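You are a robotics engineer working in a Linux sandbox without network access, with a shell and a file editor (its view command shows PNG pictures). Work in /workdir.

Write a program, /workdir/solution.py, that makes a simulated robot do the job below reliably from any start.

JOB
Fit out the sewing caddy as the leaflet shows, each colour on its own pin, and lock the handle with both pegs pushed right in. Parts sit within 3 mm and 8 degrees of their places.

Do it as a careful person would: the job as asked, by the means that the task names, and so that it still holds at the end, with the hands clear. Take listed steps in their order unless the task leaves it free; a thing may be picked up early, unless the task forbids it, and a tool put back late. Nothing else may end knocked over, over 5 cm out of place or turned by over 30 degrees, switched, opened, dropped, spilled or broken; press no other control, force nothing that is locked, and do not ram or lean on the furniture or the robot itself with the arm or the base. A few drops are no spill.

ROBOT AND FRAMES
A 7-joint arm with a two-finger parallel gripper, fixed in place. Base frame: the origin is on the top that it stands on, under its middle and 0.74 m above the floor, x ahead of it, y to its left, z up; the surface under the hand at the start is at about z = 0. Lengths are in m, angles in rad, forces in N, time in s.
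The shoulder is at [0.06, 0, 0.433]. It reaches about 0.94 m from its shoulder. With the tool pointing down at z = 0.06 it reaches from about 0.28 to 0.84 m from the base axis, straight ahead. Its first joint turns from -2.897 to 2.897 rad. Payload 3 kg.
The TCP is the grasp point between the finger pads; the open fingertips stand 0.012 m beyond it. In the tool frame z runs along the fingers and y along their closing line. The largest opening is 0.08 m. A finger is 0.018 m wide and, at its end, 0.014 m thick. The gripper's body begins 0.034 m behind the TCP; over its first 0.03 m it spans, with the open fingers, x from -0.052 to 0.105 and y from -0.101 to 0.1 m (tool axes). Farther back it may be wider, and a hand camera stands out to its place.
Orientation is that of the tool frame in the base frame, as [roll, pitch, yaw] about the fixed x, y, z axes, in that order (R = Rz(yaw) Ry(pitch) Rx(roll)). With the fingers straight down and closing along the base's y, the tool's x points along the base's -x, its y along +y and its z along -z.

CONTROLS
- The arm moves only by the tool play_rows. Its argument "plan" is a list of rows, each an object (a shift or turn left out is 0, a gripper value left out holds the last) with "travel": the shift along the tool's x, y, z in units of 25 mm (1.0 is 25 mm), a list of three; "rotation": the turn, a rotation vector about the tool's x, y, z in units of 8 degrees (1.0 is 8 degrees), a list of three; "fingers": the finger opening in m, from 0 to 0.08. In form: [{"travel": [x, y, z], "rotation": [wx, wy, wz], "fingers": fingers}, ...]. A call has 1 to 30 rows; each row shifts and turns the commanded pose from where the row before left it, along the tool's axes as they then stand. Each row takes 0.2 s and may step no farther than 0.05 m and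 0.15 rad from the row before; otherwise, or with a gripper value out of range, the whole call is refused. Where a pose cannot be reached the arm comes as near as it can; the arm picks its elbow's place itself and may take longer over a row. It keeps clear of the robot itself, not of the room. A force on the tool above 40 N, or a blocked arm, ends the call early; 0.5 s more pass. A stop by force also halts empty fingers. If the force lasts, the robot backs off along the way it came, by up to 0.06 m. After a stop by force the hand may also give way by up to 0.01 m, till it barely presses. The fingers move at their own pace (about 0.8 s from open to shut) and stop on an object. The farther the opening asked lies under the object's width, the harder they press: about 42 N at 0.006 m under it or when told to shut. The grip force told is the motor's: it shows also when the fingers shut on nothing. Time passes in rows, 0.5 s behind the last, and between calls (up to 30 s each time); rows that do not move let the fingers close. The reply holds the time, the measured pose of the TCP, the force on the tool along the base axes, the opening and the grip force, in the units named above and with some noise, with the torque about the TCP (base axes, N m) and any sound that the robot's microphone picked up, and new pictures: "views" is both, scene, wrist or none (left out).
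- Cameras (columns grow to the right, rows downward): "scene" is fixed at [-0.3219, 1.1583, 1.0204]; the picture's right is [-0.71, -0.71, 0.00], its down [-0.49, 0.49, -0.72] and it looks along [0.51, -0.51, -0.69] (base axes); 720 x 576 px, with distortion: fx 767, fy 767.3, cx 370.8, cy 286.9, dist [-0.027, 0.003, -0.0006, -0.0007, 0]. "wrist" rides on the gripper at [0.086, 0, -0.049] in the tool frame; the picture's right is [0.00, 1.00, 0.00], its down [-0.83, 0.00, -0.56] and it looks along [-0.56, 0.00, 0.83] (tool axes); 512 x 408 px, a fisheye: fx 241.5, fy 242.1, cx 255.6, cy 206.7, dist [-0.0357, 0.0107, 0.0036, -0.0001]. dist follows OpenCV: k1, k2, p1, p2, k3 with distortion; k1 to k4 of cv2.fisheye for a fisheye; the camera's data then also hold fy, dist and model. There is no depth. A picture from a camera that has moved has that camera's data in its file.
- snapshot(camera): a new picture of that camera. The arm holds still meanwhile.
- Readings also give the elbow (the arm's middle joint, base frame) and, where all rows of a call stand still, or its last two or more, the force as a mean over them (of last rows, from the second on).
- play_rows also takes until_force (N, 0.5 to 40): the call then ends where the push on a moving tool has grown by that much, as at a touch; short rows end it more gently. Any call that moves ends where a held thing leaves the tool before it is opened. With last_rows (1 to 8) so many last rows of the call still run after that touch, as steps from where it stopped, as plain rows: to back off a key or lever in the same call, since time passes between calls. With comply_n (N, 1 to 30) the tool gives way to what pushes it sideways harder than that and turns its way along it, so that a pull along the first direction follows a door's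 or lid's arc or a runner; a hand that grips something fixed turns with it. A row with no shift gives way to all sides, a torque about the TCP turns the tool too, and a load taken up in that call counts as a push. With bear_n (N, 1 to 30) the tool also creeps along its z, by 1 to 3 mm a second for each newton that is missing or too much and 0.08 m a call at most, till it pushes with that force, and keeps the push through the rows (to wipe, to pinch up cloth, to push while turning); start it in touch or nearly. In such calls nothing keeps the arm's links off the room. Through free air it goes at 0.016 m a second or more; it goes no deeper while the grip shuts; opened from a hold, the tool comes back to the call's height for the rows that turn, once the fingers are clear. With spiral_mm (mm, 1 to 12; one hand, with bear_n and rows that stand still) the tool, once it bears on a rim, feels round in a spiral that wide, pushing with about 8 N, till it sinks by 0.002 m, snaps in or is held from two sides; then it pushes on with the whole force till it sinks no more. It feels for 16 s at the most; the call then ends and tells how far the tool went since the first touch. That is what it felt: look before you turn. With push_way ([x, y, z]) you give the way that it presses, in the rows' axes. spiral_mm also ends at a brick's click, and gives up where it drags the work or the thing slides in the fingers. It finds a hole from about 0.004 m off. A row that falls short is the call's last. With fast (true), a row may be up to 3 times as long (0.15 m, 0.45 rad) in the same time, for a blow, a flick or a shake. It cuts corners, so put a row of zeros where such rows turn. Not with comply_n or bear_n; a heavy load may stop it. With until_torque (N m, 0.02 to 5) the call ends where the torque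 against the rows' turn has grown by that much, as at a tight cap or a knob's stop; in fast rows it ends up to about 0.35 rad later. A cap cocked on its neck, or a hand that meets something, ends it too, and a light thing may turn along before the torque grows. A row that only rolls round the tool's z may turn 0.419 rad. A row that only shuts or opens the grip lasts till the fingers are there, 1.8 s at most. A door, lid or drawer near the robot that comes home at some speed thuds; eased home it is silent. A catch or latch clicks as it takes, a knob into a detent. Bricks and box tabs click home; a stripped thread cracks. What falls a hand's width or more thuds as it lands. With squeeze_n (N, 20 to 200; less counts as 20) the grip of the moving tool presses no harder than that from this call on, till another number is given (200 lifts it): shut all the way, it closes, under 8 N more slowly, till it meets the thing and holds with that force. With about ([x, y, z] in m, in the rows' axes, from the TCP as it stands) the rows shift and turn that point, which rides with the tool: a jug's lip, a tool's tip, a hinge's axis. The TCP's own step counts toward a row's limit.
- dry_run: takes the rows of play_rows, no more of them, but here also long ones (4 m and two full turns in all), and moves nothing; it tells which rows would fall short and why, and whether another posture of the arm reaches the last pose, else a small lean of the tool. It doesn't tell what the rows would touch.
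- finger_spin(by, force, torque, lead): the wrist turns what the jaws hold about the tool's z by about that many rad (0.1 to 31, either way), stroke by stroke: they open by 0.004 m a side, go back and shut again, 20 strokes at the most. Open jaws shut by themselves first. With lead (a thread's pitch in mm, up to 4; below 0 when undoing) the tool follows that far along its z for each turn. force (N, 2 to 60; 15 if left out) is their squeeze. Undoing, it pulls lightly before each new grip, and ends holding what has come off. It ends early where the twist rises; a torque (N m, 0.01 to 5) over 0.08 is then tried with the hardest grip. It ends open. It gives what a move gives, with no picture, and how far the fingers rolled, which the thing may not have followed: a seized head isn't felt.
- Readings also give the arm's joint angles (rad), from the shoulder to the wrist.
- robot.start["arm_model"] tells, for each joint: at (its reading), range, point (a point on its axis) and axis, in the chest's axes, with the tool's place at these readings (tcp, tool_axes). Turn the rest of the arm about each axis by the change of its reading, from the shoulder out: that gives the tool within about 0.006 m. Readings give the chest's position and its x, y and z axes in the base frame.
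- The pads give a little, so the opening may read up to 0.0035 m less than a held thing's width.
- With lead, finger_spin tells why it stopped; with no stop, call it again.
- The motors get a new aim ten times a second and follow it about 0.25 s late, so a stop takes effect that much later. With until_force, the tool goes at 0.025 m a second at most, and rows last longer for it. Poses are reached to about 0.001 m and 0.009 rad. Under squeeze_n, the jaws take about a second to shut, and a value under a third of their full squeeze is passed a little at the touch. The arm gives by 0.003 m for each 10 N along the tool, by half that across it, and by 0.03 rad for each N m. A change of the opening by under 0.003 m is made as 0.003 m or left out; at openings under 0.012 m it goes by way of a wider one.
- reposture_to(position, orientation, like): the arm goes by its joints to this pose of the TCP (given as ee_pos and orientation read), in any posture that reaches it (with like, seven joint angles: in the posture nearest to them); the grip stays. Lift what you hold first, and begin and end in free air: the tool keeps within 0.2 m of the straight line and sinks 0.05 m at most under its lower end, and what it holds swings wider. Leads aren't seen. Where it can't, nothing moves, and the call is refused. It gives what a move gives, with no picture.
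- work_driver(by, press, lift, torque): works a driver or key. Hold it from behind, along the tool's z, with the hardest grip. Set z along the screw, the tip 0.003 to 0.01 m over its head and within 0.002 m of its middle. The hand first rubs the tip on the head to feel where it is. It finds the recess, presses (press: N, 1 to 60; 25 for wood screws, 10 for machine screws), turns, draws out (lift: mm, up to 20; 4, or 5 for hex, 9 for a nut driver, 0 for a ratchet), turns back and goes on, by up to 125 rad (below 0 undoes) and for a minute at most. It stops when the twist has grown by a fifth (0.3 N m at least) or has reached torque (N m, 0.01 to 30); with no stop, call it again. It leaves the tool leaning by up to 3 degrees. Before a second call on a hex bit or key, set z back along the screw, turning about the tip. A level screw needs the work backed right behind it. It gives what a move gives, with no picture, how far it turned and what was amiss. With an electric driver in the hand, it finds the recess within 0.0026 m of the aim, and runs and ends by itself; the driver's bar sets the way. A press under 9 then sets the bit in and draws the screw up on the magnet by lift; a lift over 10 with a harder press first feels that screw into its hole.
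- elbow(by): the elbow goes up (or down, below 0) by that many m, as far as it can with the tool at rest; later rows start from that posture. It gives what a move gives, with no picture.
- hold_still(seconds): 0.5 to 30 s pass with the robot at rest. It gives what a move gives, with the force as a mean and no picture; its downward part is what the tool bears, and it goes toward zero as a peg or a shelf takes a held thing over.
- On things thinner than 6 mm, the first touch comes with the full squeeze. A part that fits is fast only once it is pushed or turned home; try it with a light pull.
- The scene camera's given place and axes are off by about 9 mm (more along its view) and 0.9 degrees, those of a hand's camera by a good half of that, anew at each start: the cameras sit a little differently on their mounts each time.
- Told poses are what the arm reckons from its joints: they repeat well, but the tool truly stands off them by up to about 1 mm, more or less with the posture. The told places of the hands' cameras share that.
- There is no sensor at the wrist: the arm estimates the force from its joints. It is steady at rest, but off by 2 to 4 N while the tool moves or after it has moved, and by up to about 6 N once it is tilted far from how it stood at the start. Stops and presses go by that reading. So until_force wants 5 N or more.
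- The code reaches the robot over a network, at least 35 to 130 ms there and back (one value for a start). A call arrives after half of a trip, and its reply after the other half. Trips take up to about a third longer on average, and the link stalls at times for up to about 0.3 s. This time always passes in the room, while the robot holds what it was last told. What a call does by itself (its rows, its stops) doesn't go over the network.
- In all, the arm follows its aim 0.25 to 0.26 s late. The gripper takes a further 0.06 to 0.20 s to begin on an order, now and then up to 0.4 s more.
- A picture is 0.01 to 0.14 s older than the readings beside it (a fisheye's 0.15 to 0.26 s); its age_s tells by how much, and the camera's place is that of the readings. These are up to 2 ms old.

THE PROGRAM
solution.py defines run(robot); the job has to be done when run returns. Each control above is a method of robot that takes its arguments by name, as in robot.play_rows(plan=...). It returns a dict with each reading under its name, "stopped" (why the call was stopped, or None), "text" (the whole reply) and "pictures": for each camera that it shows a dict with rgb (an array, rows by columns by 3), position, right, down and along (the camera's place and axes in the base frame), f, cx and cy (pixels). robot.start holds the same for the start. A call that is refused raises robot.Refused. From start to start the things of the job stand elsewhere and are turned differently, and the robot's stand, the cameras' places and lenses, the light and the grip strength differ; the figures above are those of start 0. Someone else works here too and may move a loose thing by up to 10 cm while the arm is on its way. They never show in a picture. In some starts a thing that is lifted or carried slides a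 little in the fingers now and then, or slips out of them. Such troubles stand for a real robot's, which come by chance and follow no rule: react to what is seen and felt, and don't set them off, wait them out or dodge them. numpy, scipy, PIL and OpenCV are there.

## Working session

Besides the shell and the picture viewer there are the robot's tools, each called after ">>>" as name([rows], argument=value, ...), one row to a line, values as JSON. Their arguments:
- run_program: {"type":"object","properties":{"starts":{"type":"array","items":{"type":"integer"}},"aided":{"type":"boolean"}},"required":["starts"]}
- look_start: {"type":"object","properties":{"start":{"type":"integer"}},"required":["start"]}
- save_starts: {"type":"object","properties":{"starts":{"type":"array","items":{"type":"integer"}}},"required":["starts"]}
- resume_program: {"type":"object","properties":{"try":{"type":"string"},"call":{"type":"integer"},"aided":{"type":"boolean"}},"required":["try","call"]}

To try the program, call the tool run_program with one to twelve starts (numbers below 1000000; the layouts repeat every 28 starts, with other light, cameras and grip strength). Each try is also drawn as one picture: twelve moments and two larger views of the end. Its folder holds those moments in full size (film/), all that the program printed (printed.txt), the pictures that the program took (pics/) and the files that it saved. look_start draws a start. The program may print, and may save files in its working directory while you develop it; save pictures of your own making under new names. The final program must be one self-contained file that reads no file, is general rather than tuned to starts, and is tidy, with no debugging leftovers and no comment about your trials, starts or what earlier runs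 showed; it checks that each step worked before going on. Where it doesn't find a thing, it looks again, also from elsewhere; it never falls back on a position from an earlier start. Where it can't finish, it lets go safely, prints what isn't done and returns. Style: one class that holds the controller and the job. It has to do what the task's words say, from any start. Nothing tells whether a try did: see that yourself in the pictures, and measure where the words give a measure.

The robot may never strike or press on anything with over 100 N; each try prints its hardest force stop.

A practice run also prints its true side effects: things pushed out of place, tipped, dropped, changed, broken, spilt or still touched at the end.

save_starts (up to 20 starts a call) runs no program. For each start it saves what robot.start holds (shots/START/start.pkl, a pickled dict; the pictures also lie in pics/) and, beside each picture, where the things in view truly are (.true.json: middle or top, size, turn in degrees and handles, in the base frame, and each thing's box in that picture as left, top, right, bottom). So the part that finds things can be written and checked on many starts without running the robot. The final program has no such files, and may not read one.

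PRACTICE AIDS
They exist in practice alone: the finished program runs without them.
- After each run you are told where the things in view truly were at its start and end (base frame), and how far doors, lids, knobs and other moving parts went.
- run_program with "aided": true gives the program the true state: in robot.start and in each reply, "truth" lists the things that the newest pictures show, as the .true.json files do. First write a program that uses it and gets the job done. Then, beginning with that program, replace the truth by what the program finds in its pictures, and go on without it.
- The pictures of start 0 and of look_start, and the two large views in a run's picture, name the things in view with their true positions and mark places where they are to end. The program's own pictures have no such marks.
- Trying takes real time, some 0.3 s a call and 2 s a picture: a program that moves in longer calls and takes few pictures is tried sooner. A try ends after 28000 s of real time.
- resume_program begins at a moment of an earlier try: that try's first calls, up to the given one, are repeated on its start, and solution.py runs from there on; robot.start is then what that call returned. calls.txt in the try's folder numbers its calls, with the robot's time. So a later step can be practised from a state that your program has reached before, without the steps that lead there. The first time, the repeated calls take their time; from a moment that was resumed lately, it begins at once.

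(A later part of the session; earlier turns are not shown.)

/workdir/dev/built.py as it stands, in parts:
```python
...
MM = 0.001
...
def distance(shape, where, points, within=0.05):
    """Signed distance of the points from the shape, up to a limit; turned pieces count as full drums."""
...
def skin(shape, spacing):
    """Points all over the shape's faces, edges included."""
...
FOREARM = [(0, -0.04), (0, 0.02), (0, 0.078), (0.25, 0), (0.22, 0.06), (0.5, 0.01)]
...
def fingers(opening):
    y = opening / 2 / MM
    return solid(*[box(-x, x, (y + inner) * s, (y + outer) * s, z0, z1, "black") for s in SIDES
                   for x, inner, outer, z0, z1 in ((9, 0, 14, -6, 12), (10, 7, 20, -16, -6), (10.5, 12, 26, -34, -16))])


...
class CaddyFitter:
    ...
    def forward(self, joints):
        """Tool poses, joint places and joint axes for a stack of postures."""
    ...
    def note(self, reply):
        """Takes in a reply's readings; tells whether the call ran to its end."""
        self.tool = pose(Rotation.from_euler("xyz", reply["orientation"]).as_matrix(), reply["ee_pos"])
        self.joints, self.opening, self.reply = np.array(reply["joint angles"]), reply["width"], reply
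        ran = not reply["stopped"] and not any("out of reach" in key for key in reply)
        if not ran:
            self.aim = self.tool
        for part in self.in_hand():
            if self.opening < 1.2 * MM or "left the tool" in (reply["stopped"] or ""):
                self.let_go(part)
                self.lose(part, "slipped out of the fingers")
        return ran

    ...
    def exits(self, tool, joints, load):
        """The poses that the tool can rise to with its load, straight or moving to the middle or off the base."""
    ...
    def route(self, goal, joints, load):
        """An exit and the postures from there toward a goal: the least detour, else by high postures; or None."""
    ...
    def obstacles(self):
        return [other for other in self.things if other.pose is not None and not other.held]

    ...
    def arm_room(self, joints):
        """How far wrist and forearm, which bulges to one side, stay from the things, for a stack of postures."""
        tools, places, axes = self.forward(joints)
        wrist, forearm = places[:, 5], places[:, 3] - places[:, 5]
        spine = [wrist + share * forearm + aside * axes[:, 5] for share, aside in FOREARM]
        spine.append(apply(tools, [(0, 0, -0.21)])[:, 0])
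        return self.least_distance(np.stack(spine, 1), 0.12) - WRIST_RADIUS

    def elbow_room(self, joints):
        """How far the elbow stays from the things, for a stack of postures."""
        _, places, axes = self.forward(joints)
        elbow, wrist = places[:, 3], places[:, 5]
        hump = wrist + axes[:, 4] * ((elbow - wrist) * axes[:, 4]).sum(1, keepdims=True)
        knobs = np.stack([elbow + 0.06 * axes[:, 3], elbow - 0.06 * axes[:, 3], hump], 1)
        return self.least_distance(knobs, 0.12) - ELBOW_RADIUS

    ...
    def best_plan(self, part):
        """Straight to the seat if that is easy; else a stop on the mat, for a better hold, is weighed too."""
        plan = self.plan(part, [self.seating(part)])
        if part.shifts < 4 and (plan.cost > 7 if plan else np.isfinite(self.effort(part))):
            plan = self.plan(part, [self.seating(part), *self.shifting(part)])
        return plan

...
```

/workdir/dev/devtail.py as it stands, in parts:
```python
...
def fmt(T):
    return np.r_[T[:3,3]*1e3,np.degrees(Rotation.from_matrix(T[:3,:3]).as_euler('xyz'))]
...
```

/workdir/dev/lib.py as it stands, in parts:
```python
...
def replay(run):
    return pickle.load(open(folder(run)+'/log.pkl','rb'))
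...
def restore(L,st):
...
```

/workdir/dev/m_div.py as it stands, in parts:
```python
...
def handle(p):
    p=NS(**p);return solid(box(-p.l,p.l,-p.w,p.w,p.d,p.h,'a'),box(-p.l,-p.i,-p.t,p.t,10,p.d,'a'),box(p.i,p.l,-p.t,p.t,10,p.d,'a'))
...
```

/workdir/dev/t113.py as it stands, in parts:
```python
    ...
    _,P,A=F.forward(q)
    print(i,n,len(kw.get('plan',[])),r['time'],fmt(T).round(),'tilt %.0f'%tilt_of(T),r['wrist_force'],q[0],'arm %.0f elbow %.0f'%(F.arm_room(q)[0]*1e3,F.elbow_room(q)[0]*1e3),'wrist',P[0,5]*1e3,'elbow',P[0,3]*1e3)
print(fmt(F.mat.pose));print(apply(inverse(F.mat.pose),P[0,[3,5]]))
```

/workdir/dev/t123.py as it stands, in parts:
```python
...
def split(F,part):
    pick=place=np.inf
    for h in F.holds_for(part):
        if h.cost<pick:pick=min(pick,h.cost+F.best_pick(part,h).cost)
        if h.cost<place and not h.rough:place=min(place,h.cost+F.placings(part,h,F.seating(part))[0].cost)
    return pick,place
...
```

```bash
cd /workdir/dev; cat > t129.py <<'E'
from lib import *
L,S=replay('048_348');F,V,(p,)=restore(L,S[171])
for n in range(523,532):
    r=L[n][2];j=np.array(r['joint angles']);print(n,L[n][0],j,r['ee_pos'],r['elbow'],'arm %.0f elbow %.0f'%(F.arm_room(j[None])[0]*1e3,F.elbow_room(j[None])[0]*1e3),r['stopped'])
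j=np.array(L[529][2]['joint angles']);T,P,A=F.forward(j[None]);print(P[0]*1e3,A[0]);print(fmt(F.handle.pose),fmt(F.caddy.pose))
wrist,fore=P[0,5],P[0,3]-P[0,5]
for sh,a in FOREARM:
    q=wrist+sh*fore+a*A[0,5];print(sh,a,q*1e3,[(o.name,round(float(distance(o.shape,o.pose,q[None],.2)[0])*1e3)) for o in F.obstacles() if distance(o.shape,o.pose,q[None],.2)[0]<.15])
print(L[529][2]['text'][:600])
E
OMP_NUM_THREADS=1 timeout 570 python t129.py | cut -c1-420; ls /workdir/runs/048_start348/film
```

```text
523 play_rows [ 1.57  1.33  0.03  0.86 -0.68  1.78 -0.56] [0.1862, 0.621, 0.1024] [0.0581, 0.327, 0.4272] arm 58 elbow 35 None
524 play_rows [ 1.57  1.03  0.04  1.07 -0.69  1.87 -0.62] [0.1859, 0.6221, 0.2398] [0.058, 0.313, 0.5251] arm 58 elbow 35 None
525 reposture_to [ 1.3  -0.32 -0.83  2.92 -0.5   0.49 -3.5 ] [0.3344, 0.1879, 0.2402] [0.1062, -0.0599, 0.751] arm 22 elbow 35 None
526 play_rows [ 2.8  -0.53 -2.59  2.74 -1.79  0.27 -2.5 ] [0.2926, 0.1596, 0.0895] [0.282, -0.0329, 0.671] arm 46 elbow 35 None
527 play_rows [ 2.8  -0.53 -2.59  2.74 -1.79  0.27 -2.5 ] [0.2925, 0.1596, 0.0896] [0.2809, -0.033, 0.6709] arm 46 elbow 35 None
528 play_rows [ 2.69 -0.72 -2.53  2.68 -1.94  0.41 -2.44] [0.2931, 0.1585, 0.0573] [0.3128, -0.0709, 0.627] arm 52 elbow 28 None
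529 play_rows [ 2.49 -0.89 -2.41  2.67 -1.99  0.6  -2.52] [0.2929, 0.1588, 0.0413] [0.3203, -0.128, 0.5839] arm 45 elbow -24 stopped in row 10: the arm was blocked (forearm on something outside); the commanded pose is now the measured one
530 play_rows [ 2.49 -0.89 -2.41  2.67 -1.99  0.6  -2.52] [0.2929, 0.1588, 0.0413] [0.3203, -0.128, 0.5839] arm 45 elbow -24 None
531 play_rows [ 2.36 -0.79 -2.27  2.76 -1.86  0.6  -2.61] [0.2929, 0.1585, 0.0814] [0.2911, -0.1391, 0.618] arm 35 elbow -34 None
[[  59.9     0.2   433.  ]
 [  59.9     0.2   433.  ]
 [ 255.75 -147.94  631.89]
 [ 319.84 -127.52  584.  ]
 [ 323.9    76.38  248.41]
 [ 323.9    76.38  248.41]
 [ 293.03  158.94  141.47]] [[ 0.    0.    1.  ]
 [-0.6  -0.8   0.  ]
 [ 0.62 -0.47  0.63]
 [ 0.12  0.85  0.52]
 [-0.2   0.53 -0.82]
 [-0.94 -0.35 -0.  ]
 [ 0.    0.   -1.  ]]
00_0s.png
01_51s.png
02_117s.png
03_195s.png
04_312s.png
05_437s.png
06_679s.png
07_886s.png
08_1118s.png
09_1394s.png
10_1629s.png
11_1923s.pngTraceback (most recent call last):
  File "/workdir/dev/t129.py", line 5, in <module>
    j=np.array(L[529][2]['joint angles']);T,P,A=F.forward(j[None]);print(P[0]*1e3,A[0]);print(fmt(F.handle.pose),fmt(F.caddy.pose))
                                                                                                  ^^^^^^^^
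AttributeError: 'CaddyFitter' object has no attribute 'handle'
```

```bash
cd /workdir/dev; cat > t129.py <<'E'
from lib import *
L,S=replay('048_348');F,V,(p,)=restore(L,S[170]);print(F.limits.T)
print(np.array(L[525][1]['like']))
plan=F.best_plan(p);print(plan.pick.cost,plan.pick.joints,fmt(plan.pick.first))
load=np.vstack([F.palm_points,skin(fingers(.028),8*MM)]);F.note(L[523][2])
out,stops=F.route(plan.pick.first,plan.pick.joints,load);print(out.level,out.aside,stops)
for e in F.exits(plan.pick.first,plan.pick.joints,load):print(round(e.level,2),e.aside,e.joints,F.arm_room(e.joints[None])*1e3)
E
OMP_NUM_THREADS=1 timeout 570 python t129.py | cut -c1-220 | head -50
```

```text
[[-2.86 -1.73 -2.86  0.47 -2.86 -0.58 -3.65]
 [ 2.86  1.73  2.86  3.04  2.86  3.12  2.08]]
[ 1.27 -0.31 -0.8   2.92 -0.48  0.49 -3.52]
1.9858984230260563 [ 0.79  0.44 -0.32  2.93 -0.59 -0.24 -3.38] [292.78 159.66  90.33 179.99   0.    75.  ]
0.24 0.0 [array([ 1.27, -0.31, -0.8 ,  2.92, -0.48,  0.49, -3.52])]
0.09 0.0 [ 0.79  0.44 -0.32  2.93 -0.59 -0.24 -3.38] [16.17]
0.09 0.05 [ 0.83  0.42 -0.17  2.89 -0.4  -0.18 -3.38] [45.76]
0.09 0.05 [ 0.6   0.43 -0.12  2.81 -0.51 -0.1  -3.45] [58.]
0.09 0.12 [ 0.43  0.48  0.06  2.61 -0.48  0.06 -3.48] [58.]
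0.09 0.15 [ 0.97  0.44 -0.01  2.74 -0.14 -0.03 -3.35] [58.]
0.12 0.0 [ 0.69  0.27 -0.24  2.98 -0.55 -0.12 -3.45] [16.57]
0.12 0.05 [ 0.75  0.27 -0.1   2.94 -0.38 -0.07 -3.42] [34.87]
0.12 0.05 [ 0.48  0.3  -0.01  2.85 -0.5  -0.   -3.48] [53.78]
0.12 0.12 [ 0.3   0.38  0.19  2.64 -0.51  0.14 -3.47] [58.]
0.12 0.15 [ 0.93  0.32  0.02  2.77 -0.14  0.05 -3.35] [58.]
0.15 0.05 [ 0.5   0.12  0.15  2.97 -0.37  0.05 -3.44] [17.42]
0.15 0.05 [ 0.16  0.17  0.3   2.88 -0.5   0.11 -3.49] [37.36]
0.15 0.12 [ 0.06  0.29  0.42  2.67 -0.53  0.24 -3.46] [58.]
0.15 0.15 [ 0.85  0.2   0.1   2.8  -0.15  0.14 -3.35] [55.7]
0.18 0.12 [-0.23  0.22  0.73  2.69 -0.47  0.32 -3.51] [58.]
0.18 0.15 [ 0.79  0.08  0.18  2.82 -0.07  0.24 -3.41] [45.55]
0.21 0.15 [ 1.05 -0.03 -0.06  2.84 -0.01  0.34 -3.46] [40.98]
0.24 0.05 [ 1.27 -0.31 -0.8   2.92 -0.48  0.49 -3.52] [22.56]
0.24 0.15 [ 1.16 -0.14 -0.18  2.84 -0.06  0.45 -3.42] [41.41]
0.27 0.05 [ 1.17 -0.49 -0.53  3.   -0.42  0.62 -3.41] [-10.57]
0.27 0.05 [ 1.25 -0.45 -0.77  2.9  -0.53  0.64 -3.48] [14.53]
0.27 0.15 [ 1.18 -0.24 -0.21  2.82 -0.09  0.56 -3.39] [46.63]
0.3 0.05 [ 1.17 -0.61 -0.52  2.97 -0.42  0.76 -3.4 ] [-6.83]
0.3 0.05 [ 1.25 -0.56 -0.75  2.88 -0.55  0.77 -3.46] [15.06]
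0.3 0.12 [ 1.37 -0.3  -0.81  2.68 -0.34  0.7  -3.6 ] [58.]
0.3 0.15 [ 1.18 -0.33 -0.21  2.81 -0.11  0.67 -3.38] [55.13]
0.33 0.0 [ 1.17 -0.88 -0.68  2.98 -0.61  1.01 -3.4 ] [-11.77]
0.33 0.05 [ 1.19 -0.7  -0.5   2.94 -0.41  0.89 -3.39] [5.42]
0.33 0.05 [ 1.26 -0.66 -0.72  2.85 -0.55  0.9  -3.44] [22.89]
0.33 0.12 [ 1.4  -0.4  -0.82  2.65 -0.41  0.81 -3.55] [58.]
0.33 0.15 [ 1.19 -0.41 -0.21  2.78 -0.12  0.77 -3.37] [58.]
0.36 0.0 [ 1.2  -0.96 -0.65  2.93 -0.58  1.13 -3.39] [7.64]
0.36 0.05 [ 1.2  -0.78 -0.49  2.89 -0.4   1.   -3.38] [22.31]
0.36 0.05 [ 1.27 -0.74 -0.7   2.81 -0.54  1.02 -3.43] [35.97]
0.36 0.12 [ 1.41 -0.49 -0.81  2.62 -0.44  0.92 -3.51] [58.]
0.36 0.15 [ 1.19 -0.48 -0.21  2.74 -0.12  0.87 -3.36] [58.]
```

```bash
cd /workdir/dev; cat > t130.py <<'E'
from lib import *
tot=0
for f in sorted(glob.glob('/workdir/runs/04[178]_*/log.pkl')):
    L,S=pickle.load(open(f,'rb'));F=restore(L,S[1])[0];out=[]
    for p in F.parts:p.pose=None
    J=[(n,np.array(r['joint angles']),nm) for n,(nm,kw,r) in enumerate(L) if 'joint angles' in r];A=np.array([j for _,j,_ in J]);E=F.elbow_room(A)
    for k in range(1,len(J)):
        n,j,nm=J[k];d=j-J[k-1][1];tot+=nm=='reposture_to'
        if nm=='play_rows' and abs(d[2])>.7:out.append('#%d q2 %.2f>%.2f q3 %.2f>%.2f q4 %.2f e%.0f'%(n,J[k-1][1][1],j[1],J[k-1][1][2],j[2],j[3],E[k]*1e3))
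    print(f.split('/')[3],'minelbow %.0f max|q3| %.1f'%(E.min()*1e3,np.abs(A[:,2]).max()),'; '.join(out[:4]),len(out),flush=True)
print(tot)
E
OMP_NUM_THREADS=1 timeout 570 python t130.py | cut -c1-260
```

```text
041_start298 minelbow 35 max|q3| 1.6 #516 q2 0.77>0.90 q3 1.59>0.73 q4 2.63 e35; #519 q2 0.90>0.77 q3 0.73>1.59 q4 2.63 e35; #530 q2 0.78>1.04 q3 1.61>0.78 q4 2.66 e35; #533 q2 1.04>0.78 q3 0.78>1.62 q4 2.71 e35 4
041_start299 minelbow -38 max|q3| 1.5 #318 q2 0.63>0.26 q3 0.21>1.10 q4 2.83 e35; #709 q2 0.90>1.10 q3 1.55>0.65 q4 2.60 e35 2
041_start300 minelbow 35 max|q3| 2.1 #318 q2 0.63>1.36 q3 -0.26>-2.15 q4 2.92 e35 1Traceback (most recent call last):
  File "/workdir/dev/t130.py", line 4, in <module>
    L,S=pickle.load(open(f,'rb'));F=restore(L,S[1])[0];out=[]
                                              ~^^^
IndexError: list index out of range
```

```bash
cd /workdir/dev; ls src; wc -l src/*.py; cat mk.sh; ls /workdir/runs | tail -20
```

```text
00_head.py
10_geometry.py
12_colour.py
15_consts.py
20_models.py
30_arm.py
40_fit.py
42_find.py
45_look.py
50_plan.py
60_hand.py
70_job.py
   27 src/00_head.py
  261 src/10_geometry.py
   48 src/12_colour.py
   57 src/15_consts.py
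  191 src/20_models.py
  230 src/30_arm.py
  108 src/40_fit.py
  288 src/42_find.py
   96 src/45_look.py
  195 src/50_plan.py
  156 src/60_hand.py
  126 src/70_job.py
 1783 total
#!/bin/bash
cd /workdir/dev; if [ -n "$1" ]; then cat src/*.py devtail.py "$@" > ../solution.py; else cat src/*.py > ../solution.py; fi
python -m py_compile ../solution.py && wc -l ../solution.py
041_start302
041_start303
041_start304
041_start305
047_start301
047_start304
047_start307
047_start331
047_start342
047_start358
047_start371
047_start376
048_start315
048_start328
048_start343
048_start345
048_start348
048_start350
048_start376
048_start398
```

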